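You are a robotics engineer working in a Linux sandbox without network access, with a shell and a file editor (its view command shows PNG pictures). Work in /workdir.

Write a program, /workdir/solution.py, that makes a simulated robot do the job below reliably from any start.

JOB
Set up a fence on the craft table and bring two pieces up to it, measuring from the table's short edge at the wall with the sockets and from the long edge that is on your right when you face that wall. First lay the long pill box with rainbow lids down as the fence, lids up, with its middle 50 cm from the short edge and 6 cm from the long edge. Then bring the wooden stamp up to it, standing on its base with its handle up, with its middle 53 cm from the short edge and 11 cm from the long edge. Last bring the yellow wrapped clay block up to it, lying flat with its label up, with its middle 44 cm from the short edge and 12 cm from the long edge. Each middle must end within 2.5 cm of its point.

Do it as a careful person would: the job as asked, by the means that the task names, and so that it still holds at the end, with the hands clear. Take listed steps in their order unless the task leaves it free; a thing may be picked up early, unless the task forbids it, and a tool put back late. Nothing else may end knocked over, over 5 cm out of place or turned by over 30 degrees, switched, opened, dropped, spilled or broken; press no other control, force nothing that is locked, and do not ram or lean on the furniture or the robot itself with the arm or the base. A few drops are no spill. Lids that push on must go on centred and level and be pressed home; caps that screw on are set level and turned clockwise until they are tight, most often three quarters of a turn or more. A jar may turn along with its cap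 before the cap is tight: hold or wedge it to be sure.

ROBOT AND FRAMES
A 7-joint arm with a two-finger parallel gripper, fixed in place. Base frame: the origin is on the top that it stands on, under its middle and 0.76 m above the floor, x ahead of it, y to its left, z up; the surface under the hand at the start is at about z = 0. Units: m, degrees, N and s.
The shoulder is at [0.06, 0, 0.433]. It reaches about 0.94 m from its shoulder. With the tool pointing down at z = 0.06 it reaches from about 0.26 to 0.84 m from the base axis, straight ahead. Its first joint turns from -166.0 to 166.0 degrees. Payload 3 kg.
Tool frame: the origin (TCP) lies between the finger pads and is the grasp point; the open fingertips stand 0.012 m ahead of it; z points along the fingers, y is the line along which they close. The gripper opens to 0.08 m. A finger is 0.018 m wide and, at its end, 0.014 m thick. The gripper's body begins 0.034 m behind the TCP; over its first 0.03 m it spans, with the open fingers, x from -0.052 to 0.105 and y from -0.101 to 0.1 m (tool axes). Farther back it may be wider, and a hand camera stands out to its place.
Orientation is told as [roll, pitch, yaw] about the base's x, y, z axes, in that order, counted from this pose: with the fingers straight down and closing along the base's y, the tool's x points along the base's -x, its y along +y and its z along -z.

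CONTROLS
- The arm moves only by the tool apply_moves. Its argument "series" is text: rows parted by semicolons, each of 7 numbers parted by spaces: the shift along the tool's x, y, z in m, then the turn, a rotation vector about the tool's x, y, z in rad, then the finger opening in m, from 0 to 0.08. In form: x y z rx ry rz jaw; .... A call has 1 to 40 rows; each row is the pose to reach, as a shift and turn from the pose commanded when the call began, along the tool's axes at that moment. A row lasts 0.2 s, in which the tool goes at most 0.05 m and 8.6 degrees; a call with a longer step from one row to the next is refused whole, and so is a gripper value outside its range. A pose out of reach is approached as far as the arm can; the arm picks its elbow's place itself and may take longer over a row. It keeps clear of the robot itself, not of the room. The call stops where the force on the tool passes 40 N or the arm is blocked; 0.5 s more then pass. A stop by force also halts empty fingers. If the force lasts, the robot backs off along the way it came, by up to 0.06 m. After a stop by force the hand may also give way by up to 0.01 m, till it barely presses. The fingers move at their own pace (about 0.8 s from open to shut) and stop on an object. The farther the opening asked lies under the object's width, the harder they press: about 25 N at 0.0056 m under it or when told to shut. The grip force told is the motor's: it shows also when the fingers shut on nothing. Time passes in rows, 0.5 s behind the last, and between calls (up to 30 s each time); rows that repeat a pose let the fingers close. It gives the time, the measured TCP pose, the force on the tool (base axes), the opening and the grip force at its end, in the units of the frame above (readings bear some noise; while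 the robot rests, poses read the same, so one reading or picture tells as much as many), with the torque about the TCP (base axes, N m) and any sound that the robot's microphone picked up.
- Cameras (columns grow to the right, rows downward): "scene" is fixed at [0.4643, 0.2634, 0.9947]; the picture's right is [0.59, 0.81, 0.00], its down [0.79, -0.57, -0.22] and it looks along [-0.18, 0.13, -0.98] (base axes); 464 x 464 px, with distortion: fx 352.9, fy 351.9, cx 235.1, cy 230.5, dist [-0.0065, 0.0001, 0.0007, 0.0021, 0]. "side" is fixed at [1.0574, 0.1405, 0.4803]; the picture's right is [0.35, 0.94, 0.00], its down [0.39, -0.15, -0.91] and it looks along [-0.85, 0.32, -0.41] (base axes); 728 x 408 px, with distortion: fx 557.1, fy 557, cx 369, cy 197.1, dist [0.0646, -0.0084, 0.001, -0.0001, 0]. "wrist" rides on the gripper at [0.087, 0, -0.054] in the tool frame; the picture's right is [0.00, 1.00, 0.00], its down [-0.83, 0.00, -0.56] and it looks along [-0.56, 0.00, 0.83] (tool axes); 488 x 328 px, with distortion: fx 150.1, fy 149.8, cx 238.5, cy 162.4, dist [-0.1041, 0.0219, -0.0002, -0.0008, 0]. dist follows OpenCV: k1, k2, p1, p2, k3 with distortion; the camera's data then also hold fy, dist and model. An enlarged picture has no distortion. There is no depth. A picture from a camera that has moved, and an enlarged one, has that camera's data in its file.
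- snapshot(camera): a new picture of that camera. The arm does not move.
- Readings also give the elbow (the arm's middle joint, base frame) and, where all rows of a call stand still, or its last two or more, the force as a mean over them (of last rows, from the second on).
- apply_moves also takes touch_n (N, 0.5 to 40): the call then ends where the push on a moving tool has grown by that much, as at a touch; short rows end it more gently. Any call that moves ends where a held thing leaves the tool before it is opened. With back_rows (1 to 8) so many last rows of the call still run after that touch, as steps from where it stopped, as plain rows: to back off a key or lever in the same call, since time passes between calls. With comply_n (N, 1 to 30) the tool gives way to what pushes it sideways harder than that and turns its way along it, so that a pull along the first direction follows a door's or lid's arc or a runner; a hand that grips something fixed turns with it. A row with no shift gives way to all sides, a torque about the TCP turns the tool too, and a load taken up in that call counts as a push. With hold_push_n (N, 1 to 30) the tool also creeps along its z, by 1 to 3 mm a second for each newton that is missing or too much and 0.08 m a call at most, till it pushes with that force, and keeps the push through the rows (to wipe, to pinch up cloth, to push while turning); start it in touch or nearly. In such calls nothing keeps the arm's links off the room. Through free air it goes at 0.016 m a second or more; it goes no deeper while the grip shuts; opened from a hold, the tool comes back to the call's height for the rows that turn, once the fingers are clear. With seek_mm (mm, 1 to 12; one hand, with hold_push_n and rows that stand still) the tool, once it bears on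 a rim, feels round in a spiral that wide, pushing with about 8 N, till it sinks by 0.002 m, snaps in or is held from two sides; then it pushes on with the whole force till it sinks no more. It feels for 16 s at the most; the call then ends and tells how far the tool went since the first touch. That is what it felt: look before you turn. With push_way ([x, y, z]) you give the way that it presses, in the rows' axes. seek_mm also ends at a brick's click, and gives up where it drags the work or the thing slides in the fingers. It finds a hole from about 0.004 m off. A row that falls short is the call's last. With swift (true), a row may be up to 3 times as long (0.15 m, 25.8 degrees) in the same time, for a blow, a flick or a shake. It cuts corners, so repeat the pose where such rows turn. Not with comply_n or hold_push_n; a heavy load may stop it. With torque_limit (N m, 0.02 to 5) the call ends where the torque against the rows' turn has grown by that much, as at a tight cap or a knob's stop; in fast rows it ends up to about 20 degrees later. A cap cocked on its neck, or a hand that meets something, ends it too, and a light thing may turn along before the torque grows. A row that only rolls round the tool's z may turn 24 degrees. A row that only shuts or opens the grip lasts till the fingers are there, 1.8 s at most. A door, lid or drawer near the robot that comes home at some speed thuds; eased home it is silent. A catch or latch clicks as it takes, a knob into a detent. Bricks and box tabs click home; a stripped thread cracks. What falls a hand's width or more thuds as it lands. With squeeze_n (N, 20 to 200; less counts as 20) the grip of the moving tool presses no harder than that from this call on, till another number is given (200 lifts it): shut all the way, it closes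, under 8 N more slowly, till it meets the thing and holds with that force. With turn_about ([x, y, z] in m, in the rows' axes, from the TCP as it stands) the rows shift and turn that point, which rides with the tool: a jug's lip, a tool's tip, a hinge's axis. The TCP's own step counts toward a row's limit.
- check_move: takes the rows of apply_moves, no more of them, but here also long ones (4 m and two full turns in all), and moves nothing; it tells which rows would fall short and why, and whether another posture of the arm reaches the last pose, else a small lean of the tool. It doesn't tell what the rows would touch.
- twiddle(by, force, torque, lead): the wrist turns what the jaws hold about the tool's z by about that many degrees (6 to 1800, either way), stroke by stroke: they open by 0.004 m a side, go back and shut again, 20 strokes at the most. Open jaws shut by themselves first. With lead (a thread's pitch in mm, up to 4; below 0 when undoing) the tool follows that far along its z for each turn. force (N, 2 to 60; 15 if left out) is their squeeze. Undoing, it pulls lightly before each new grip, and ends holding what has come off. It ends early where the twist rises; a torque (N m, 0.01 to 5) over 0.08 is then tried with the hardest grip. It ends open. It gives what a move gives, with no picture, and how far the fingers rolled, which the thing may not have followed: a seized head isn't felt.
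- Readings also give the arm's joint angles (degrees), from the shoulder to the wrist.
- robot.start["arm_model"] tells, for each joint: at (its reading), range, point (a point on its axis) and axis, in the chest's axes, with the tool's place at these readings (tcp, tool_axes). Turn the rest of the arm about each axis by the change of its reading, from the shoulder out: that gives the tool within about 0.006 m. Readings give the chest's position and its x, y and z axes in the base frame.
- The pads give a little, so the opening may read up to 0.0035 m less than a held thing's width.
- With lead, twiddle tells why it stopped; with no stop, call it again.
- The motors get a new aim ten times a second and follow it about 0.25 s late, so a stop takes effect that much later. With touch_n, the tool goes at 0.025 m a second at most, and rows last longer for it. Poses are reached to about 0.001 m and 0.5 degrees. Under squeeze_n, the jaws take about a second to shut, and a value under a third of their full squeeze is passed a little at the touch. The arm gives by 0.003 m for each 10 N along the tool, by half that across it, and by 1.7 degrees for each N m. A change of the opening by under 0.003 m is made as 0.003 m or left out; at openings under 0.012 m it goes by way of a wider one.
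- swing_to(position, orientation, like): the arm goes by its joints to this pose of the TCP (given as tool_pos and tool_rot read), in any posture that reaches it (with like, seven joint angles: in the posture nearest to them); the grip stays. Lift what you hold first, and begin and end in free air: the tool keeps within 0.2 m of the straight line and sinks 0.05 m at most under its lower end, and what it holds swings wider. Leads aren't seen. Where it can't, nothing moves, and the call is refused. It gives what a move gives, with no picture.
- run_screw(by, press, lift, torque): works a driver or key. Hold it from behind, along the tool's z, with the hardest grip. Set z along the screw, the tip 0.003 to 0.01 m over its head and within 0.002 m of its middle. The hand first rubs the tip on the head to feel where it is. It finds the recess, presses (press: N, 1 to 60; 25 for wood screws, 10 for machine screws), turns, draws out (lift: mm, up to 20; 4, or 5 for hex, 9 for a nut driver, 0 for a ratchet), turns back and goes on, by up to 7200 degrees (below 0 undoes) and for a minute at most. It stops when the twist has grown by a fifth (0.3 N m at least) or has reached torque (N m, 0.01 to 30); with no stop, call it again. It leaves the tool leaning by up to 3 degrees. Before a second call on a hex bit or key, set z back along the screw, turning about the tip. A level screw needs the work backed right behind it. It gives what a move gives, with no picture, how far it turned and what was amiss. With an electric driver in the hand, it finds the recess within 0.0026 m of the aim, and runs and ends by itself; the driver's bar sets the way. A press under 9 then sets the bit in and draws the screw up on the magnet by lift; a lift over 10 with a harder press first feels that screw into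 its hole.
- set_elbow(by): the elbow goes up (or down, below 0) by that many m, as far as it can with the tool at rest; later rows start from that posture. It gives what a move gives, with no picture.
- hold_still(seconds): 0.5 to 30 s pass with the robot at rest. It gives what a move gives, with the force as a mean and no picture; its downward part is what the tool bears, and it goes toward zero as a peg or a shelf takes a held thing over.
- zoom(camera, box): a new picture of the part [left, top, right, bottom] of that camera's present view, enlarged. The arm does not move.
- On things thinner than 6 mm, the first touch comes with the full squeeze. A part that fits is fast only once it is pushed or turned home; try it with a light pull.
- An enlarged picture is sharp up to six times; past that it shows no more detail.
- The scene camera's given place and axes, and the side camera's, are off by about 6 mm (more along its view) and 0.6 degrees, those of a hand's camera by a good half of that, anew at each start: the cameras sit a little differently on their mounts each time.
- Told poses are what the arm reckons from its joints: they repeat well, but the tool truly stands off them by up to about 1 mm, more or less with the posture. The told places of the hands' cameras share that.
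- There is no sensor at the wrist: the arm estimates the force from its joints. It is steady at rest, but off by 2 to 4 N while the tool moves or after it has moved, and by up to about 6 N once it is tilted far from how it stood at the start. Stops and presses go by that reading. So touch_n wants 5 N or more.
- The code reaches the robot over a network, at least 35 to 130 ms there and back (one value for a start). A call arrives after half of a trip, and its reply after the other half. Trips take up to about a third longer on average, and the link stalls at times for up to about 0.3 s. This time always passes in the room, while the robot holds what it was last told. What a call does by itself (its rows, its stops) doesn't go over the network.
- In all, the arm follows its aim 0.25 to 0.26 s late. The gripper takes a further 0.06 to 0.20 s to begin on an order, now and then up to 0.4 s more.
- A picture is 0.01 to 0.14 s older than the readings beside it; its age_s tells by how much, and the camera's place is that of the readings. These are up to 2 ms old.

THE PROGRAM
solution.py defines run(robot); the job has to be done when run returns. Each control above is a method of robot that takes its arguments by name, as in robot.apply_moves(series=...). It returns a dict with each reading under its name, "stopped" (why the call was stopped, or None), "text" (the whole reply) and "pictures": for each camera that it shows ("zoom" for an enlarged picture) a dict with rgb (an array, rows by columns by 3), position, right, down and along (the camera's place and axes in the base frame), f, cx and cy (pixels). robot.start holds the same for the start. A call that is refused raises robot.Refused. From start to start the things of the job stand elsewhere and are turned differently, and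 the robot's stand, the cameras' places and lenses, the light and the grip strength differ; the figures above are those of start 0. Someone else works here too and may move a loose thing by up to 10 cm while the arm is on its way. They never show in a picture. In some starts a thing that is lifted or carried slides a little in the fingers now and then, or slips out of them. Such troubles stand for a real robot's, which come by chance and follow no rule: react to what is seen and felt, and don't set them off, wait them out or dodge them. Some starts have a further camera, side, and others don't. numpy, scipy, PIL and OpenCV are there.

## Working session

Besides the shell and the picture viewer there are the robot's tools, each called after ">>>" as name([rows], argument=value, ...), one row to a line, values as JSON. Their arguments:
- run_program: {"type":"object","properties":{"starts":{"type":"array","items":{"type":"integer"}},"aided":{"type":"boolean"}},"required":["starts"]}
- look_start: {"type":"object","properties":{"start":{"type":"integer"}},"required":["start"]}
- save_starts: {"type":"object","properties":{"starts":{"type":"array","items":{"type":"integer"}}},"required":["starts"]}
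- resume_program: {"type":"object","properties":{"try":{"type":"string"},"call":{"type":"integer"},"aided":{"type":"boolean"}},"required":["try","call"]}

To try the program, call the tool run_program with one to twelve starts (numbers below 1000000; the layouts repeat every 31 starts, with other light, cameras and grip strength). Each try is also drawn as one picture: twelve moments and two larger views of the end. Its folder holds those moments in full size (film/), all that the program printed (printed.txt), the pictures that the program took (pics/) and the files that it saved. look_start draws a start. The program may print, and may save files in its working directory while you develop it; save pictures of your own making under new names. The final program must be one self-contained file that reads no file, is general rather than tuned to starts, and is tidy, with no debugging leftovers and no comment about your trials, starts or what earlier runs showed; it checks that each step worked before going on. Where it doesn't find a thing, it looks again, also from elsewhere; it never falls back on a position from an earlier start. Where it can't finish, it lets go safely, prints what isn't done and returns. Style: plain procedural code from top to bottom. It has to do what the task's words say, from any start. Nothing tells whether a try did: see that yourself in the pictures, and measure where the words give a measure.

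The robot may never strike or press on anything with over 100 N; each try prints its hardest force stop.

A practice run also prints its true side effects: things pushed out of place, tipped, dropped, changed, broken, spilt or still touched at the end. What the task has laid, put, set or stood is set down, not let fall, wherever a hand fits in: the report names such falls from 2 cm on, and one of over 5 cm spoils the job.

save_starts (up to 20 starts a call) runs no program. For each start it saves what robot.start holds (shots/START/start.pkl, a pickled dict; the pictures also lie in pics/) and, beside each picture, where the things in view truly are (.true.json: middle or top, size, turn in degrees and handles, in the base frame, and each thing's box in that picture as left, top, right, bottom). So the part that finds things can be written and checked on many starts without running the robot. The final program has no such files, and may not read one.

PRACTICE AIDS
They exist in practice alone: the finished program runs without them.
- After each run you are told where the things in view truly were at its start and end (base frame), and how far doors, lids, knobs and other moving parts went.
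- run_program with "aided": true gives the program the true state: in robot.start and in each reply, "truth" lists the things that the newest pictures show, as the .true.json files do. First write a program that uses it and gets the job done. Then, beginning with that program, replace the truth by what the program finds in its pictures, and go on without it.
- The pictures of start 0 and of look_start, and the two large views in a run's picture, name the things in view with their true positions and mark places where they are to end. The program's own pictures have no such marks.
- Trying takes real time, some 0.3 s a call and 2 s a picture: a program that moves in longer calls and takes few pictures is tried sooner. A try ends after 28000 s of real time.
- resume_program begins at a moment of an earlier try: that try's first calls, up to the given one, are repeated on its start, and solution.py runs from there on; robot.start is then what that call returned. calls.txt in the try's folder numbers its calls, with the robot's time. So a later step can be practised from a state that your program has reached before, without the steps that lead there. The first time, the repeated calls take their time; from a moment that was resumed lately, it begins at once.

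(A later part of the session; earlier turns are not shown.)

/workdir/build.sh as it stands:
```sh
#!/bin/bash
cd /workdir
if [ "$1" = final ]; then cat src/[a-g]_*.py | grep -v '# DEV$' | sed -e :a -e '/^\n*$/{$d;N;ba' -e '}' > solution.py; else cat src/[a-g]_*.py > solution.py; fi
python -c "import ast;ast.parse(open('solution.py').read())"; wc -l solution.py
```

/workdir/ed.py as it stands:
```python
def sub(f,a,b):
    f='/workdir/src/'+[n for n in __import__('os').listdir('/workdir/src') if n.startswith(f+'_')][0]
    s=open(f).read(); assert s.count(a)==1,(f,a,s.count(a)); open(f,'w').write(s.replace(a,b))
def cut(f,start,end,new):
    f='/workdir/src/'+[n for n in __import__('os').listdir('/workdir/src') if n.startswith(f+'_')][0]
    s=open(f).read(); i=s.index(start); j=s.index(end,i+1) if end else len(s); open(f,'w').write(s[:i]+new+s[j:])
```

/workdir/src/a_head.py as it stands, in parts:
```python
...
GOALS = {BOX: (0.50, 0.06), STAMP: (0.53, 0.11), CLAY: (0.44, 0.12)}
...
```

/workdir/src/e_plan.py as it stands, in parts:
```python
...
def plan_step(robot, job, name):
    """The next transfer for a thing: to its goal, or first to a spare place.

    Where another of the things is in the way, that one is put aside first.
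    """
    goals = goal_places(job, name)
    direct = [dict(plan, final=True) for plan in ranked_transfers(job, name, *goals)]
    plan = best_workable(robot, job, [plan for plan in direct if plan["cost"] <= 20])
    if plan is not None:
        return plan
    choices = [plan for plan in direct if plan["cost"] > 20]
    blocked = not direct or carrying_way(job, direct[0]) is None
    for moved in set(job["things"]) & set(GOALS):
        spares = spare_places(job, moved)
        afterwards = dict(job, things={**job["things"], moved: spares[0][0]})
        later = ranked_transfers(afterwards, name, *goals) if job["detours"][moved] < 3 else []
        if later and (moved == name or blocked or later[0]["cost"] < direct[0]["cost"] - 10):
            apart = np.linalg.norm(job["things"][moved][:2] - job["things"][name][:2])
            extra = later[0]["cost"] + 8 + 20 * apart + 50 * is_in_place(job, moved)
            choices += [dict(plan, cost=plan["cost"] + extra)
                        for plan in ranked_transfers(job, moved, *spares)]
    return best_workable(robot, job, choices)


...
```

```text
truly, at the start (base frame, m): pill box middle [0.396, 0.243, 0.011], turned 45.0 degrees; craft table top [0.042, 0.311, 0.0], turned 45.0 degrees; rubber stamp middle [0.251, 0.368, 0.039], turned 135.0 degrees; wrapped clay block middle [0.332, 0.445, 0.008], turned 78.0 degrees; sunday lid middle [0.452, 0.298, 0.024], turned to -0.0 degrees (shut 0.0, open 125.0); saturday lid middle [0.433, 0.279, 0.024], turned to -0.0 degrees (shut 0.0, open 125.0); friday lid middle [0.415, 0.261, 0.024], turned to -0.0 degrees (shut 0.0, open 125.0); thursday lid middle [0.397, 0.242, 0.024], turned to -0.0 degrees (shut 0.0, open 125.0); wednesday lid middle [0.378, 0.224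, 0.024], turned to -0.0 degrees (shut 0.0, open 125.0); tuesday lid middle [0.36, 0.206, 0.024], turned to -0.0 degrees (shut 0.0, open 125.0); monday lid middle [0.342, 0.187, 0.024], turned to -0.0 degrees (shut 0.0, open 125.0); glass eye middle [0.286, 0.516, 0.006], turned 85.0 degrees; glass eye middle [0.25, 0.486, 0.006], turned 45.0 degrees; glass eye middle [0.229, 0.494, 0.006], turned 125.0 degrees
truly, at the end (base frame, m): pill box middle [0.508, 0.333, 0.011], turned 45.0 degrees; craft table top [0.042, 0.311, 0.0], turned 45.0 degrees; rubber stamp middle [0.442, 0.352, 0.039], turned -139.0 degrees; wrapped clay block middle [0.502, 0.424, 0.008], turned 120.0 degrees; tuesday lid middle [0.472, 0.296, 0.024], turned to -0.0 degrees (shut 0.0, open 125.0); wednesday lid middle [0.491, 0.314, 0.024], turned to -0.0 degrees (shut 0.0, open 125.0); monday lid middle [0.454, 0.277, 0.024], turned to -0.0 degrees (shut 0.0, open 125.0); thursday lid middle [0.509, 0.333, 0.024], turned to -0.0 degrees (shut 0.0, open 125.0); friday lid middle [0.527, 0.351, 0.024], turned to -0.0 degrees (shut 0.0, open 125.0); saturday lid middle [0.546, 0.369, 0.024], turned to -0.0 degrees (shut 0.0, open 125.0); sunday lid middle [0.564, 0.388, 0.024], turned to -0.0 degrees (shut 0.0, open 125.0); glass eye middle [0.286, 0.516, 0.006], turned 85.0 degrees; glass eye middle [0.25, 0.486, 0.006], turned 45.0 degrees; glass eye middle [0.229, 0.494, 0.006], turned 125.0 degrees; glass eye middle [0.264, 0.536, 0.006], turned 165.0 degrees; finished eye tray middle [0.237, 0.527, 0.005], turned 45.0 degrees
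truly, parts that move: sunday lid turns from 0 (shut) to 125 (open) degrees: -0 at the start, -0 to -0 on the way, -0 at the end; saturday lid turns from 0 (shut) to 125 (open) degrees: -0 at the start, -0 to -0 on the way, -0 at the end; friday lid turns from 0 (shut) to 125 (open) degrees: -0 at the start, -0 to -0 on the way, -0 at the end; thursday lid turns from 0 (shut) to 125 (open) degrees: -0 at the start, -0 to -0 on the way, -0 at the end; wednesday lid turns from 0 (shut) to 125 (open) degrees: -0 at the start, -0 to -0 on the way, -0 at the end; tuesday lid turns from 0 (shut) to 125 (open) degrees: -0 at the start, -0 to -0 on the way, -0 at the end; monday lid turns from 0 (shut) to 125 (open) degrees: -0 at the start, -0 to -0 on the way, -0 at the end; mixer switch turns from -12 (shut) to 12 (open) degrees: -12 at the start, -12 to -12 on the way, -12 at the end
 close yellow z 0.056 fit -1.00 sight 1.00 [ 48.  -25.5   0.   -0.    0. ]
The yellow clay block is not under the fingers.
The yellow clay block is no longer where it was.
 after yellow [0.6162 0.2773] [33.  0.] t 116.3
The pill box is 0.3 cm from its point.
The stamp is 0.7 cm from its point.
The yellow clay block is 0.4 cm from its point.

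start 99: the program ran to its end; ended at 216 s after 119 calls; force stops 0; side effects: none; picture: runs/030_start99/film.png
truly, at the start (base frame, m): pill box middle [0.429, -0.313, 0.011], turned -45.0 degrees; craft table top [0.276, -0.007, 0.0], turned -45.0 degrees; rubber stamp middle [0.504, -0.617, 0.039], turned 45.0 degrees; wrapped clay block middle [0.633, -0.589, 0.008], turned -36.0 degrees; glass eye middle [0.511, -0.166, 0.006], turned -165.0 degrees; dial middle [0.629, -0.262, 0.048], turned to 0.0 degrees (shut 0.0, open 355.0); glass eye middle [0.535, -0.181, 0.006], turned -125.0 degrees; glass eye middle [0.491, -0.176, 0.006], turned 115.0 degrees; glass eye middle [0.508, -0.202, 0.006], turned 155.0 degrees; finished eye tray middle [0.491, -0.202, 0.005], turned -45.0 degrees; glass eye middle [0.5, -0.228, 0.006], turned 75.0 degrees; glass eye middle [0.458, -0.194, 0.006], turned 35.0 degrees; clay offcut middle [0.538, -0.092, 0.002], turned -25.0 degrees; glass eye middle [0.45, -0.214, 0.006], turned -45.0 degrees; thirty second key middle [0.705, -0.073, 0.075], slid to -0.0 (shut 0.0, open 0.002); clay offcut middle [0.568, -0.095, 0.002], turned 45.0 degrees
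truly, at the end (base frame, m): pill box middle [0.299, -0.475, 0.011], turned -44.0 degrees; craft table top [0.276, -0.007, 0.0], turned -45.0 degrees; rubber stamp middle [0.314, -0.412, 0.039], turned -50.0 degrees; wrapped clay block middle [0.391, -0.47, 0.008], turned -62.0 degrees; tuesday lid middle [0.262, -0.439, 0.024], turned to -0.0 degrees (shut 0.0, open 125.0); wednesday lid middle [0.28, -0.457, 0.024], turned to -0.0 degrees (shut 0.0, open 125.0); monday lid middle [0.243, -0.421, 0.024], turned to -0.0 degrees (shut 0.0, open 125.0); thursday lid middle [0.299, -0.475, 0.024], turned to -0.0 degrees (shut 0.0, open 125.0); friday lid middle [0.317, -0.494, 0.024], turned to -0.0 degrees (shut 0.0, open 125.0); saturday lid middle [0.336, -0.512, 0.024], turned to -0.0 degrees (shut 0.0, open 125.0); sunday lid middle [0.355, -0.53, 0.024], turned to -0.0 degrees (shut 0.0, open 125.0); glass eye middle [0.48, -0.25, 0.006], turned -5.0 degrees; wrapped clay block middle [0.355, -0.171, 0.008], turned -45.0 degrees; glass eye middle [0.45, -0.214, 0.006], turned -45.0 degrees; glass eye middle [0.458, -0.194, 0.006], turned 35.0 degrees; glass eye middle [0.5, -0.228, 0.006], turned 75.0 degrees
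truly, parts that move: dial turns from 0 (shut) to 355 (open) degrees: 0 at the start, 0 to 0 on the way, 0 at the end; thirty second key slides from 0 (shut) to 2 (open) mm: -0 at the start, -0 to -0 on the way, -0 at the end; tuesday lid turns from 0 (shut) to 125 (open) degrees: -0 at the start, -0 to -0 on the way, -0 at the end; wednesday lid turns from 0 (shut) to 125 (open) degrees: -0 at the start, -0 to -0 on the way, -0 at the end; monday lid turns from 0 (shut) to 125 (open) degrees: -0 at the start, -0 to -0 on the way, -0 at the end; thursday lid turns from 0 (shut) to 125 (open) degrees: -0 at the start, -0 to -0 on the way, -0 at the end; friday lid turns from 0 (shut) to 125 (open) degrees: -0 at the start, -0 to -0 on the way, -0 at the end; saturday lid turns from 0 (shut) to 125 (open) degrees: -0 at the start, -0 to -0 on the way, -0 at the end
yellow clay block NO PLAN
yellow F c90 from 0.184 0.209 off0.030 pit30 yaw -171>90 op 0.08 to 0.440 0.120 lift 0.040 2
drag c10 yellow [0.193 0.208] [0.271 0.163] [ 44. -30.]
 dragged [0.9, 0.5, 1.5] 0.0054
The yellow clay block is no longer where it was.
The pill box is 0.4 cm from its point.
The stamp is 0.5 cm from its point.
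The yellow clay block is 0.4 cm from its point.

start 100: the program ran to its end; ended at 134 s after 94 calls; force stops 0; side effects: none; picture: runs/030_start100/film.png
truly, at the start (base frame, m): pill box middle [0.319, 0.068, 0.011], turned 0.0 degrees; craft table top [0.15, 0.24, 0.0], turned 0.0 degrees; rubber stamp middle [0.337, 0.14, 0.039], turned 90.0 degrees; wrapped clay block middle [0.513, 0.068, 0.008], turned -1.0 degrees; glass eye middle [0.411, 0.237, 0.006], turned 80.0 degrees; glass eye middle [0.422, 0.272, 0.006], turned 160.0 degrees; glass eye middle [0.428, 0.294, 0.006], turned -120.0 degrees; clay offcut middle [0.395, 0.365, 0.002], turned 20.0 degrees; glass eye middle [0.42, 0.217, 0.006], turned 0.0 degrees; finished eye tray middle [0.44, 0.255, 0.005], turned 0.0 degrees; glass eye middle [0.452, 0.267, 0.006], turned -160.0 degrees; glass eye middle [0.457, 0.3, 0.006], turned -80.0 degrees; clay offcut middle [0.419, 0.385, 0.002], turned 90.0 degrees; glass eye middle [0.465, 0.243, 0.006], turned 120.0 degrees; glass eye middle [0.467, 0.212, 0.006], turned 40.0 degrees; wrapped clay block middle [0.155, 0.18, 0.008], turned 0.0 degrees
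truly, at the end (base frame, m): pill box middle [0.497, -0.073, 0.011], turned 0.0 degrees; craft table top [0.15, 0.24, 0.0], turned 0.0 degrees; rubber stamp middle [0.466, -0.019, 0.039], turned -180.0 degrees; wrapped clay block middle [0.557, -0.005, 0.008], turned -16.0 degrees; tuesday lid middle [0.445, -0.074, 0.024], turned to -0.0 degrees (shut 0.0, open 125.0); wednesday lid middle [0.471, -0.074, 0.024], turned to -0.0 degrees (shut 0.0, open 125.0); monday lid middle [0.419, -0.074, 0.024], turned to -0.0 degrees (shut 0.0, open 125.0); thursday lid middle [0.497, -0.074, 0.024], turned to -0.0 degrees (shut 0.0, open 125.0); friday lid middle [0.523, -0.074, 0.024], turned to -0.0 degrees (shut 0.0, open 125.0); saturday lid middle [0.549, -0.074, 0.024], turned to -0.0 degrees (shut 0.0, open 125.0); sunday lid middle [0.575, -0.074, 0.024], turned to -0.0 degrees (shut 0.0, open 125.0); glass eye middle [0.467, 0.212, 0.006], turned 40.0 degrees; glass eye middle [0.42, 0.217, 0.006], turned 0.0 degrees; glass eye middle [0.411, 0.237, 0.006], turned 80.0 degrees; glass eye middle [0.465, 0.243, 0.006], turned 120.0 degrees; finished eye tray middle [0.44, 0.255, 0.005], turned 0.0 degrees
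truly, parts that move: thirty second key slides from 0 (shut) to 2 (open) mm: -0 at the start, -0 to -0 on the way, -0 at the end; sixty second key slides from 0 (shut) to 2 (open) mm: -0 at the start, -0 to -0 on the way, -0 at the end; dial turns from 0 (shut) to 355 (open) degrees: 0 at the start, 0 to 0 on the way, 0 at the end; sunday lid turns from 0 (shut) to 125 (open) degrees: -0 at the start, -0 to -0 on the way, -0 at the end; saturday lid turns from 0 (shut) to 125 (open) degrees: -0 at the start, -0 to -0 on the way, -0 at the end; friday lid turns from 0 (shut) to 125 (open) degrees: -0 at the start, -0 to -0 on the way, -0 at the end; thursday lid turns from 0 (shut) to 125 (open) degrees: -0 at the start, -0 to -0 on the way, -0 at the end; wednesday lid turns from 0 (shut) to 125 (open) degrees: -0 at the start, -0 to -0 on the way, -0 at the end
The pill box is 0.3 cm from its point.
The stamp is 0.4 cm from its point.
The yellow clay block is 0.5 cm from its point.

start 103: the program ran to its end; ended at 152 s after 110 calls; force stops 0; side effects: none; picture: runs/030_start103/film.png
truly, at the start (base frame, m): pill box middle [0.261, 0.018, 0.011], turned 0.0 degrees; craft table top [0.2, 0.24, 0.0], turned 0.0 degrees; rubber stamp middle [0.698, 0.036, 0.039], turned 90.0 degrees; wrapped clay block middle [0.526, 0.074, 0.008], turned -106.0 degrees; sunday lid middle [0.339, 0.017, 0.024], turned to -0.0 degrees (shut 0.0, open 125.0); saturday lid middle [0.313, 0.017, 0.024], turned to -0.0 degrees (shut 0.0, open 125.0); friday lid middle [0.287, 0.017, 0.024], turned to -0.0 degrees (shut 0.0, open 125.0); thursday lid middle [0.261, 0.017, 0.024], turned to -0.0 degrees (shut 0.0, open 125.0); wednesday lid middle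 [0.235, 0.017, 0.024], turned to -0.0 degrees (shut 0.0, open 125.0); tuesday lid middle [0.209, 0.017, 0.024], turned to -0.0 degrees (shut 0.0, open 125.0); glass eye middle [0.517, 0.212, 0.006], turned 40.0 degrees; glass eye middle [0.47, 0.217, 0.006], turned 0.0 degrees; monday lid middle [0.183, 0.017, 0.024], turned to -0.0 degrees (shut 0.0, open 125.0); glass eye middle [0.515, 0.243, 0.006], turned 120.0 degrees
truly, at the end (base frame, m): pill box middle [0.546, -0.073, 0.011], turned 0.0 degrees; craft table top [0.2, 0.24, 0.0], turned 0.0 degrees; rubber stamp middle [0.515, -0.017, 0.039], turned -4.0 degrees; wrapped clay block middle [0.607, -0.005, 0.008], turned -105.0 degrees; tuesday lid middle [0.494, -0.074, 0.024], turned to -0.0 degrees (shut 0.0, open 125.0); wednesday lid middle [0.52, -0.074, 0.024], turned to -0.0 degrees (shut 0.0, open 125.0); monday lid middle [0.468, -0.074, 0.024], turned to -0.0 degrees (shut 0.0, open 125.0); thursday lid middle [0.546, -0.074, 0.024], turned to -0.0 degrees (shut 0.0, open 125.0); friday lid middle [0.572, -0.074, 0.024], turned to -0.0 degrees (shut 0.0, open 125.0); saturday lid middle [0.598, -0.074, 0.024], turned to -0.0 degrees (shut 0.0, open 125.0); sunday lid middle [0.624, -0.074, 0.024], turned to -0.0 degrees (shut 0.0, open 125.0); glass eye middle [0.517, 0.212, 0.006], turned 40.0 degrees; glass eye middle [0.47, 0.217, 0.006], turned 0.0 degrees; glass eye middle [0.461, 0.237, 0.006], turned 80.0 degrees; glass eye middle [0.515, 0.243, 0.006], turned 120.0 degrees; finished eye tray middle [0.49, 0.255, 0.005], turned 0.0 degrees
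truly, parts that move: sunday lid turns from 0 (shut) to 125 (open) degrees: -0 at the start, -0 to -0 on the way, -0 at the end; saturday lid turns from 0 (shut) to 125 (open) degrees: -0 at the start, -0 to -0 on the way, -0 at the end; friday lid turns from 0 (shut) to 125 (open) degrees: -0 at the start, -0 to -0 on the way, -0 at the end; thursday lid turns from 0 (shut) to 125 (open) degrees: -0 at the start, -0 to -0 on the way, -0 at the end; wednesday lid turns from 0 (shut) to 125 (open) degrees: -0 at the start, -0 to -0 on the way, -0 at the end; tuesday lid turns from 0 (shut) to 125 (open) degrees: -0 at the start, -0 to -0 on the way, -0 at the end; monday lid turns from 0 (shut) to 125 (open) degrees: -0 at the start, -0 to -0 on the way, -0 at the end; mixer switch turns from -12 (shut) to 12 (open) degrees: -12 at the start, -12 to -12 on the way, -12 at the end
 move short [ 0.133  0.04   0.003  1.117 -0.01 ] stopped in row 5: the held thing left the tool; the commande [-33.0, 49.6, 32.9, 112.0, -49.3, 32.4, -30.0]
 carried False 0.0 [ 0.648  0.022  0.088  1.115 -0.01 ]
The stamp did not stay in the fingers all the way.
 after stamp [0.3872 0.1633] [149.   0.] t 93.7
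The pill box is 0.3 cm from its point.
The stamp is 0.4 cm from its point.
The yellow clay block is 0.5 cm from its point.

start 104: the program ran to its end; ended at 166 s after 111 calls; force stops 0; side effects: none; picture: runs/030_start104/film.png
truly, at the start (base frame, m): pill box middle [0.254, 0.131, 0.011], turned 45.0 degrees; rubber stamp middle [0.371, 0.24, 0.039], turned 135.0 degrees; wrapped clay block middle [0.383, 0.672, 0.008], turned -1.0 degrees; sunday lid middle [0.31, 0.185, 0.024], turned to -0.0 degrees (shut 0.0, open 125.0); saturday lid middle [0.291, 0.167, 0.024], turned to -0.0 degrees (shut 0.0, open 125.0); friday lid middle [0.273, 0.148, 0.024], turned to -0.0 degrees (shut 0.0, open 125.0); thursday lid middle [0.255, 0.13, 0.024], turned to -0.0 degrees (shut 0.0, open 125.0); wednesday lid middle [0.236, 0.112, 0.024], turned to -0.0 degrees (shut 0.0, open 125.0); wrapped clay block middle [0.079, 0.334, 0.008], turned 45.0 degrees; tuesday lid middle [0.218, 0.093, 0.024], turned to -0.0 degrees (shut 0.0, open 125.0); glass eye middle [0.214, 0.521, 0.006], turned 45.0 degrees; glass eye middle [0.194, 0.529, 0.006], turned 125.0 degrees; glass eye middle [0.251, 0.551, 0.006], turned 85.0 degrees; monday lid middle [0.199, 0.075, 0.024], turned to -0.0 degrees (shut 0.0, open 125.0); glass eye middle [0.228, 0.571, 0.006], turned 165.0 degrees; finished eye tray middle [0.202, 0.562, 0.005], turned 45.0 degrees
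truly, at the end (base frame, m): pill box middle [0.474, 0.372, 0.011], turned 45.0 degrees; craft table top [0.007, 0.346, 0.0], turned 45.0 degrees; rubber stamp middle [0.413, 0.388, 0.039], turned -136.0 degrees; wrapped clay block middle [0.469, 0.462, 0.008], turned -60.0 degrees; tuesday lid middle [0.437, 0.335, 0.024], turned to -0.0 degrees (shut 0.0, open 125.0); wednesday lid middle [0.456, 0.353, 0.024], turned to -0.0 degrees (shut 0.0, open 125.0); monday lid middle [0.419, 0.317, 0.024], turned to -0.0 degrees (shut 0.0, open 125.0); thursday lid middle [0.474, 0.371, 0.024], turned to -0.0 degrees (shut 0.0, open 125.0); friday lid middle [0.493, 0.39, 0.024], turned to 0.0 degrees (shut 0.0, open 125.0); saturday lid middle [0.512, 0.408, 0.024], turned to -0.0 degrees (shut 0.0, open 125.0); sunday lid middle [0.53, 0.426, 0.024], turned to -0.0 degrees (shut 0.0, open 125.0); glass eye middle [0.251, 0.551, 0.006], turned 85.0 degrees; glass eye middle [0.214, 0.521, 0.006], turned 45.0 degrees; glass eye middle [0.194, 0.529, 0.006], turned 125.0 degrees; glass eye middle [0.228, 0.571, 0.006], turned 165.0 degrees; finished eye tray middle [0.202, 0.562, 0.005], turned 45.0 degrees
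truly, parts that move: sunday lid turns from 0 (shut) to 125 (open) degrees: -0 at the start, -0 to -0 on the way, -0 at the end; saturday lid turns from 0 (shut) to 125 (open) degrees: -0 at the start, -0 to -0 on the way, -0 at the end; friday lid turns from 0 (shut) to 125 (open) degrees: -0 at the start, -0 to -0 on the way, 0 at the end; thursday lid turns from 0 (shut) to 125 (open) degrees: -0 at the start, -0 to -0 on the way, -0 at the end; wednesday lid turns from 0 (shut) to 125 (open) degrees: -0 at the start, -0 to -0 on the way, -0 at the end; tuesday lid turns from 0 (shut) to 125 (open) degrees: -0 at the start, -0 to -0 on the way, -0 at the end; monday lid turns from 0 (shut) to 125 (open) degrees: -0 at the start, -0 to -0 on the way, -0 at the end; mixer switch turns from -12 (shut) to 12 (open) degrees: -12 at the start, -12 to -12 on the way, -12 at the end
 move short [-0.     0.     0.    -0.001  0.   ] stopped in row 4: the held thing left the tool; the commande [49.3, 72.1, 24.8, 68.4, -54.3, 46.3, -82.5]
 carried False 0.0164 [0.38  0.671 0.042 3.122 0.262]
The yellow clay block did not stay in the fingers all the way.
 after yellow [0.3533 0.3329] [-47.   0.] t 133.1
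The pill box is 0.3 cm from its point.
The stamp is 0.4 cm from its point.
The yellow clay block is 0.3 cm from its point.

start 105: the program ran to its end; ended at 169 s after 116 calls; force stops 0; side effects: none; picture: runs/030_start105/film.png
truly, at the start (base frame, m): pill box middle [0.231, 0.434, 0.011], turned 45.0 degrees; craft table top [0.007, 0.346, 0.0], turned 45.0 degrees; rubber stamp middle [0.323, 0.299, 0.039], turned 135.0 degrees; wrapped clay block middle [0.499, 0.623, 0.008], turned 68.0 degrees; clay offcut middle [0.092, 0.608, 0.002], turned 65.0 degrees; ceramic work tile middle [-0.128, 0.485, 0.004], turned 45.0 degrees; painted glass cabochon middle [-0.148, 0.484, 0.01], turned 45.0 degrees; monday lid middle [0.176, 0.378, 0.024], turned to -0.0 degrees (shut 0.0, open 125.0); tuesday lid middle [0.195, 0.397, 0.024], turned to -0.0 degrees (shut 0.0, open 125.0); glass eye middle [0.177, 0.562, 0.006], turned -155.0 degrees; glass eye middle [0.166, 0.582, 0.006], turned -75.0 degrees; clay offcut middle [0.095, 0.639, 0.002], turned 135.0 degrees; wrapped clay block middle [0.059, 0.314, 0.008], turned 45.0 degrees; glass eye middle [0.194, 0.529, 0.006], turned 125.0 degrees; wednesday lid middle [0.213, 0.415, 0.024], turned to -0.0 degrees (shut 0.0, open 125.0); painted glass cabochon middle [-0.165, 0.468, 0.01], turned 45.0 degrees
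truly, at the end (base frame, m): pill box middle [0.475, 0.371, 0.011], turned 45.0 degrees; craft table top [0.007, 0.346, 0.0], turned 45.0 degrees; rubber stamp middle [0.413, 0.387, 0.039], turned 45.0 degrees; wrapped clay block middle [0.472, 0.458, 0.008], turned -60.0 degrees; tuesday lid middle [0.439, 0.333, 0.024], turned to -0.0 degrees (shut 0.0, open 125.0); wednesday lid middle [0.457, 0.352, 0.024], turned to -0.0 degrees (shut 0.0, open 125.0); monday lid middle [0.42, 0.315, 0.024], turned to -0.0 degrees (shut 0.0, open 125.0); thursday lid middle [0.475, 0.37, 0.024], turned to -0.0 degrees (shut 0.0, open 125.0); friday lid middle [0.494, 0.389, 0.024], turned to -0.0 degrees (shut 0.0, open 125.0); saturday lid middle [0.512, 0.407, 0.024], turned to -0.0 degrees (shut 0.0, open 125.0); sunday lid middle [0.531, 0.425, 0.024], turned to -0.0 degrees (shut 0.0, open 125.0); glass eye middle [0.251, 0.551, 0.006], turned 85.0 degrees; glass eye middle [0.214, 0.521, 0.006], turned 45.0 degrees; glass eye middle [0.194, 0.529, 0.006], turned 125.0 degrees; glass eye middle [0.228, 0.571, 0.006], turned 165.0 degrees; finished eye tray middle [0.202, 0.562, 0.005], turned 45.0 degrees
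truly, parts that move: monday lid turns from 0 (shut) to 125 (open) degrees: -0 at the start, -0 to -0 on the way, -0 at the end; tuesday lid turns from 0 (shut) to 125 (open) degrees: -0 at the start, -0 to -0 on the way, -0 at the end; wednesday lid turns from 0 (shut) to 125 (open) degrees: -0 at the start, -0 to -0 on the way, -0 at the end; thursday lid turns from 0 (shut) to 125 (open) degrees: -0 at the start, -0 to -0 on the way, -0 at the end; friday lid turns from 0 (shut) to 125 (open) degrees: -0 at the start, -0 to -0 on the way, -0 at the end; saturday lid turns from 0 (shut) to 125 (open) degrees: -0 at the start, -0 to -0 on the way, -0 at the end; sunday lid turns from 0 (shut) to 125 (open) degrees: -0 at the start, -0 to -0 on the way, -0 at the end; mixer switch turns from -12 (shut) to 12 (open) degrees: -12 at the start, -12 to -12 on the way, -12 at the end
 close yellow z 0.056 fit -0.64 sight 1.00 [ 4.  30.   0.  31.9  0. ]
The yellow clay block is not under the fingers.
The yellow clay block is no longer where it was.
 after yellow [0.2461 0.218 ] [24.  0.] t 127.4
yellow F c10 from 0.246 0.218 off-0.005 pit-25 yaw 24>-105 op 0.08 to 0.440 0.120 lift 0.025 3
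 close yellow z 0.017 fit 0.93 sight 1.00 [0.  4.5 0.  1.  0. ]
The pill box is 0.5 cm from its point.
The stamp is 0.1 cm from its point.
The yellow clay block is 0.1 cm from its point.

start 107: the program ran to its end; ended at 175 s after 116 calls; force stops 0; side effects: none; picture: runs/030_start107/film.png
truly, at the start (base frame, m): pill box middle [0.262, 0.12, 0.011], turned 0.0 degrees; craft table top [0.35, 0.24, 0.0], turned 0.0 degrees; rubber stamp middle [0.636, 0.091, 0.039], turned 90.0 degrees; wrapped clay block middle [0.883, -0.049, 0.008], turned 85.0 degrees; sunday lid middle [0.34, 0.119, 0.024], turned to -0.0 degrees (shut 0.0, open 125.0); saturday lid middle [0.314, 0.119, 0.024], turned to -0.0 degrees (shut 0.0, open 125.0)
truly, at the end (base frame, m): pill box middle [0.694, -0.075, 0.011], turned 0.0 degrees; craft table top [0.35, 0.24, 0.0], turned 0.0 degrees; rubber stamp middle [0.664, -0.019, 0.039], turned -180.0 degrees; wrapped clay block middle [0.755, -0.01, 0.008], turned -15.0 degrees; tuesday lid middle [0.642, -0.075, 0.024], turned to -0.0 degrees (shut 0.0, open 125.0); wednesday lid middle [0.668, -0.076, 0.024], turned to -0.0 degrees (shut 0.0, open 125.0); monday lid middle [0.616, -0.075, 0.024], turned to -0.0 degrees (shut 0.0, open 125.0); thursday lid middle [0.694, -0.076, 0.024], turned to -0.0 degrees (shut 0.0, open 125.0); friday lid middle [0.72, -0.076, 0.024], turned to -0.0 degrees (shut 0.0, open 125.0); saturday lid middle [0.746, -0.076, 0.024], turned to -0.0 degrees (shut 0.0, open 125.0); sunday lid middle [0.772, -0.076, 0.024], turned to -0.0 degrees (shut 0.0, open 125.0); glass eye middle [0.667, 0.212, 0.006], turned 40.0 degrees; glass eye middle [0.62, 0.217,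 0.006], turned 0.0 degrees; glass eye middle [0.611, 0.237, 0.006], turned 80.0 degrees; glass eye middle [0.665, 0.243, 0.006], turned 120.0 degrees; finished eye tray middle [0.64, 0.255, 0.005], turned 0.0 degrees
truly, parts that move: sunday lid turns from 0 (shut) to 125 (open) degrees: -0 at the start, -0 to -0 on the way, -0 at the end; saturday lid turns from 0 (shut) to 125 (open) degrees: -0 at the start, -0 to -0 on the way, -0 at the end; friday lid turns from 0 (shut) to 125 (open) degrees: -0 at the start, -0 to -0 on the way, -0 at the end; thursday lid turns from 0 (shut) to 125 (open) degrees: -0 at the start, -0 to 0.3 on the way, -0 at the end; wednesday lid turns from 0 (shut) to 125 (open) degrees: -0 at the start, -0 to -0 on the way, -0 at the end; tuesday lid turns from 0 (shut) to 125 (open) degrees: -0 at the start, -0 to -0 on the way, -0 at the end; mixer switch turns from -12 (shut) to 12 (open) degrees: -12 at the start, -12 to -12 on the way, -12 at the end; mixer cup slides from 0 (shut) to 4 (open) mm: -0 at the start, -0 to -0 on the way, -0 at the end
 untwisted [-78.0, -0.1, 86.6, 144.1, 0.7, 36.1, -46.3] None
 move short [-0.141  0.034 -0.     0.004 -0.007] stopped in row 17: the held thing left the tool; the command [-33.4, 47.4, 24.3, 120.7, -42.8, 30.1, -155.2]
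 carried False 0.0054 [ 0.563 -0.038  0.041  3.145 -0.147]
The pill box did not stay in the fingers all the way.
 after pill b [0.6679 0.1067] [3. 0.] t 77.3
yellow F c9 from 0.312 0.078 off0.005 pit25 yaw 173>75 op 0.08 to 0.440 0.120 lift 0.025 3
The pill box is 0.4 cm from its point.
The stamp is 0.0 cm from its point.
The yellow clay block is 0.1 cm from its point.

start 111: the program ran to its end; ended at 214 s after 128 calls; force stops 0; side effects: none; picture: runs/030_start111/film.png
truly, at the start (base frame, m): pill box middle [0.27, -0.065, 0.011], turned 0.0 degrees; craft table top [0.3, 0.19, 0.0], turned 0.0 degrees; rubber stamp middle [0.698, 0.03, 0.039], turned 90.0 degrees; wrapped clay block middle [0.763, 0.154, 0.008], turned -86.0 degrees; wrapped clay block middle [0.4, 0.186, 0.008], turned 0.0 degrees; clay offcut middle [0.545, 0.315, 0.002], turned 20.0 degrees; glass eye middle [0.572, 0.222, 0.006], turned 160.0 degrees; glass eye middle [0.561, 0.187, 0.006], turned 80.0 degrees; glass eye middle [0.578, 0.244, 0.006], turned -120.0 degrees; clay offcut middle [0.569, 0.335, 0.002], turned 90.0 degrees; glass eye middle [0.57, 0.167, 0.006], turned 0.0 degrees; ceramic work tile middle [0.302, 0.383, 0.004], turned 0.0 degrees; finished eye tray middle [0.59, 0.205, 0.005], turned 0.0 degrees; glass eye middle [0.607, 0.25, 0.006], turned -80.0 degrees; glass eye middle [0.602, 0.217, 0.006], turned -160.0 degrees; painted glass cabochon middle [0.288, 0.397, 0.01], turned 0.0 degrees
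truly, at the end (base frame, m): pill box middle [0.637, -0.124, 0.011], turned 0.0 degrees; craft table top [0.3, 0.19, 0.0], turned 0.0 degrees; rubber stamp middle [0.615, -0.07, 0.039], turned 0.0 degrees; wrapped clay block middle [0.709, -0.062, 0.008], turned 90.0 degrees; wednesday lid middle [0.611, -0.124, 0.024], turned to -0.0 degrees (shut 0.0, open 125.0); tuesday lid middle [0.585, -0.124, 0.024], turned to -0.0 degrees (shut 0.0, open 125.0); thursday lid middle [0.637, -0.125, 0.024], turned to -0.0 degrees (shut 0.0, open 125.0); monday lid middle [0.559, -0.124, 0.024], turned to -0.0 degrees (shut 0.0, open 125.0); friday lid middle [0.663, -0.125, 0.024], turned to 0.0 degrees (shut 0.0, open 125.0); saturday lid middle [0.689, -0.125, 0.024], turned to -0.0 degrees (shut 0.0, open 125.0); sunday lid middle [0.715, -0.125, 0.024], turned to -0.0 degrees (shut 0.0, open 125.0); glass eye middle [0.617, 0.162, 0.006], turned 40.0 degrees; glass eye middle [0.57, 0.167, 0.006], turned 0.0 degrees; glass eye middle [0.561, 0.187, 0.006], turned 80.0 degrees; glass eye middle [0.615, 0.193, 0.006], turned 120.0 degrees; finished eye tray middle [0.59, 0.205, 0.005], turned 0.0 degrees
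truly, parts that move: thirty second key slides from 0 (shut) to 2 (open) mm: -0 at the start, -0 to -0 on the way, -0 at the end; sunday lid turns from 0 (shut) to 125 (open) degrees: -0 at the start, -0 to -0 on the way, -0 at the end; saturday lid turns from 0 (shut) to 125 (open) degrees: -0 at the start, -0 to 3.5 on the way, -0 at the end; friday lid turns from 0 (shut) to 125 (open) degrees: -0 at the start, -0 to 0.2 on the way, 0 at the end; thursday lid turns from 0 (shut) to 125 (open) degrees: -0 at the start, -0 to -0 on the way, -0 at the end; wednesday lid turns from 0 (shut) to 125 (open) degrees: -0 at the start, -0 to -0 on the way, -0 at the end; tuesday lid turns from 0 (shut) to 125 (open) degrees: -0 at the start, -0 to -0 on the way, -0 at the end; mixer switch turns from -12 (shut) to 12 (open) degrees: -12 at the start, -12 to -12 on the way, -12 at the end
 close pill b z 0.015 fit 0.68 sight 0.89 [-3.5  1.4  0.  -0.7  0. ]
 after pill b [0.5125 0.0556] [-0.  0.] t 74.5
 move short [ 0.025  0.027  0.006  0.399 -0.014] stopped in row 10: the held thing left the tool; the command [6.8, 41.3, -9.6, 116.5, 17.1, 22.8, -39.1]
 carried False 0.0 [ 0.64  -0.043  0.09   0.4   -0.014]
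The stamp did not stay in the fingers all the way.
 after stamp [0.501  0.1417] [139.   0.] t 102.0
stamp detour c141 from 0.533 0.110 off0.000 pit0 yaw 179>-180 op 0.07 to 0.570 0.220 lift 0.025 2
yellow F c19 from 0.388 0.332 off0.020 pit37 yaw -86>90 op 0.08 to 0.440 0.120 lift 0.025 3
The pill box is 1.2 cm from its point.
The stamp is 0.5 cm from its point.
The yellow clay block is 0.1 cm from its point.

start 157: the program ran to its end; ended at 135 s after 94 calls; force stops 0; side effects: none; picture: runs/030_start157/film.png
truly, at the start (base frame, m): pill box middle [0.377, 0.048, 0.011], turned 0.0 degrees; rubber stamp middle [0.424, -0.094, 0.039], turned 90.0 degrees; wrapped clay block middle [0.657, 0.13, 0.008], turned -59.0 degrees; glass eye middle [0.517, 0.162, 0.006], turned 40.0 degrees; sunday lid middle [0.455, 0.047, 0.024], turned to -0.0 degrees (shut 0.0, open 125.0); glass eye middle [0.515, 0.193, 0.006], turned 120.0 degrees; glass eye middle [0.47, 0.167, 0.006], turned 0.0 degrees; dial middle [0.63, 0.26, 0.048], turned to 0.0 degrees (shut 0.0, open 355.0); saturday lid middle [0.429, 0.047, 0.024], turned to -0.0 degrees (shut 0.0, open 125.0); glass eye middle [0.502, 0.217, 0.006], turned -160.0 degrees; glass eye middle [0.461, 0.187, 0.006], turned 80.0 degrees; finished eye tray middle [0.49, 0.205, 0.005], turned 0.0 degrees; friday lid middle [0.403, 0.047, 0.024], turned to -0.0 degrees (shut 0.0, open 125.0); glass eye middle [0.472, 0.222, 0.006], turned 160.0 degrees; glass eye middle [0.507, 0.25, 0.006], turned -80.0 degrees; glass eye middle [0.478, 0.244, 0.006], turned -120.0 degrees
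truly, at the end (base frame, m): pill box middle [0.547, -0.124, 0.011], turned 0.0 degrees; rubber stamp middle [0.515, -0.07, 0.039], turned -1.0 degrees; wrapped clay block middle [0.607, -0.056, 0.008], turned -105.0 degrees; tuesday lid middle [0.495, -0.125, 0.024], turned to -0.0 degrees (shut 0.0, open 125.0); wednesday lid middle [0.521, -0.125, 0.024], turned to -0.0 degrees (shut 0.0, open 125.0); monday lid middle [0.469, -0.125, 0.024], turned to -0.0 degrees (shut 0.0, open 125.0); thursday lid middle [0.547, -0.125, 0.024], turned to -0.0 degrees (shut 0.0, open 125.0); friday lid middle [0.573, -0.125, 0.024], turned to -0.0 degrees (shut 0.0, open 125.0); saturday lid middle [0.599, -0.125, 0.024], turned to -0.0 degrees (shut 0.0, open 125.0); sunday lid middle [0.625, -0.125, 0.024], turned to -0.0 degrees (shut 0.0, open 125.0); glass eye middle [0.517, 0.162, 0.006], turned 40.0 degrees; glass eye middle [0.47, 0.167, 0.006], turned 0.0 degrees; glass eye middle [0.461, 0.187, 0.006], turned 80.0 degrees; glass eye middle [0.515, 0.193, 0.006], turned 120.0 degrees; finished eye tray middle [0.49, 0.205, 0.005], turned 0.0 degrees; glass eye middle [0.502, 0.217, 0.006], turned -160.0 degrees
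truly, parts that move: sunday lid turns from 0 (shut) to 125 (open) degrees: -0 at the start, -0 to -0 on the way, -0 at the end; dial turns from 0 (shut) to 355 (open) degrees: 0 at the start, 0 to 0 on the way, 0 at the end; saturday lid turns from 0 (shut) to 125 (open) degrees: -0 at the start, -0 to -0 on the way, -0 at the end; friday lid turns from 0 (shut) to 125 (open) degrees: -0 at the start, -0 to -0 on the way, -0 at the end; thursday lid turns from 0 (shut) to 125 (open) degrees: -0 at the start, -0 to -0 on the way, -0 at the end; wednesday lid turns from 0 (shut) to 125 (open) degrees: -0 at the start, -0 to -0 on the way, -0 at the end; tuesday lid turns from 0 (shut) to 125 (open) degrees: -0 at the start, -0 to -0 on the way, -0 at the end; monday lid turns from 0 (shut) to 125 (open) degrees: -0 at the start, -0 to -0 on the way, -0 at the end
The pill box is 0.3 cm from its point.
The stamp is 0.4 cm from its point.
The yellow clay block is 0.4 cm from its point.
```

```bash
cd /workdir && python - <<'E'
from ed import *
sub('e','''    Where another of the things is in the way, that one is put aside first.''','''    Where a thing that comes later in the job is in the way, that one is put aside first.''')
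sub('e','''    for moved in set(job["things"]) & set(GOALS):''','''    for moved in list(GOALS)[list(GOALS).index(name):]:''')
E
sed -n '/^def plan_step/,/^def press_options/p' src/e_plan.py; time timeout 550 python syn.py 0 40
```

```text
def plan_step(robot, job, name):
    """The next transfer for a thing: to its goal, or first to a spare place.

    Where a thing that comes later in the job is in the way, that one is put aside first.
    """
    goals = goal_places(job, name)
    direct = [dict(plan, final=True) for plan in ranked_transfers(job, name, *goals)]
    plan = best_workable(robot, job, [plan for plan in direct if plan["cost"] <= 20])
    if plan is not None:
        return plan
    choices = [plan for plan in direct if plan["cost"] > 20]
    blocked = not direct or carrying_way(job, direct[0]) is None
    for moved in list(GOALS)[list(GOALS).index(name):]:
        spares = spare_places(job, moved)
        afterwards = dict(job, things={**job["things"], moved: spares[0][0]})
        later = ranked_transfers(afterwards, name, *goals) if job["detours"][moved] < 3 else []
        if later and (moved == name or blocked or later[0]["cost"] < direct[0]["cost"] - 10):
            apart = np.linalg.norm(job["things"][moved][:2] - job["things"][name][:2])
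            extra = later[0]["cost"] + 8 + 20 * apart + 50 * is_in_place(job, moved)
            choices += [dict(plan, cost=plan["cost"] + extra)
                        for plan in ranked_transfers(job, moved, *spares)]
    return best_workable(robot, job, choices)


def press_options(job, name):
ok 40 of 40 cost>30 2 drags 6 extra 10
0 True pil 0.69 0.12 r0.61 sta 0.67 0.30 r0.65 yel 0.41 0.20 r0.89 pilF1/25 staF3/25 yelF31/25
4 True pil 0.67 0.16 r0.43 sta 0.83 0.09 r0.27 yel 0.26 0.21 r0.84 pilF1/25 staF8/25 yelF32/25
real	6m31.165s
user	10m7.758s
sys	0m45.124s
```

```bash
cd /workdir && ./build.sh final && python lint.py; grep -n "DEV\|log(\|pickle\|open(" solution.py | head; wc solution.py
```

```text
1506 solution.py
unused ['run']
used before def []
undefined set()
long [822]
640:    grey = np.log(sample(view["smooth"].mean(axis=-1), pixels) + 0.02)
 1506  8473 71161 solution.py
```

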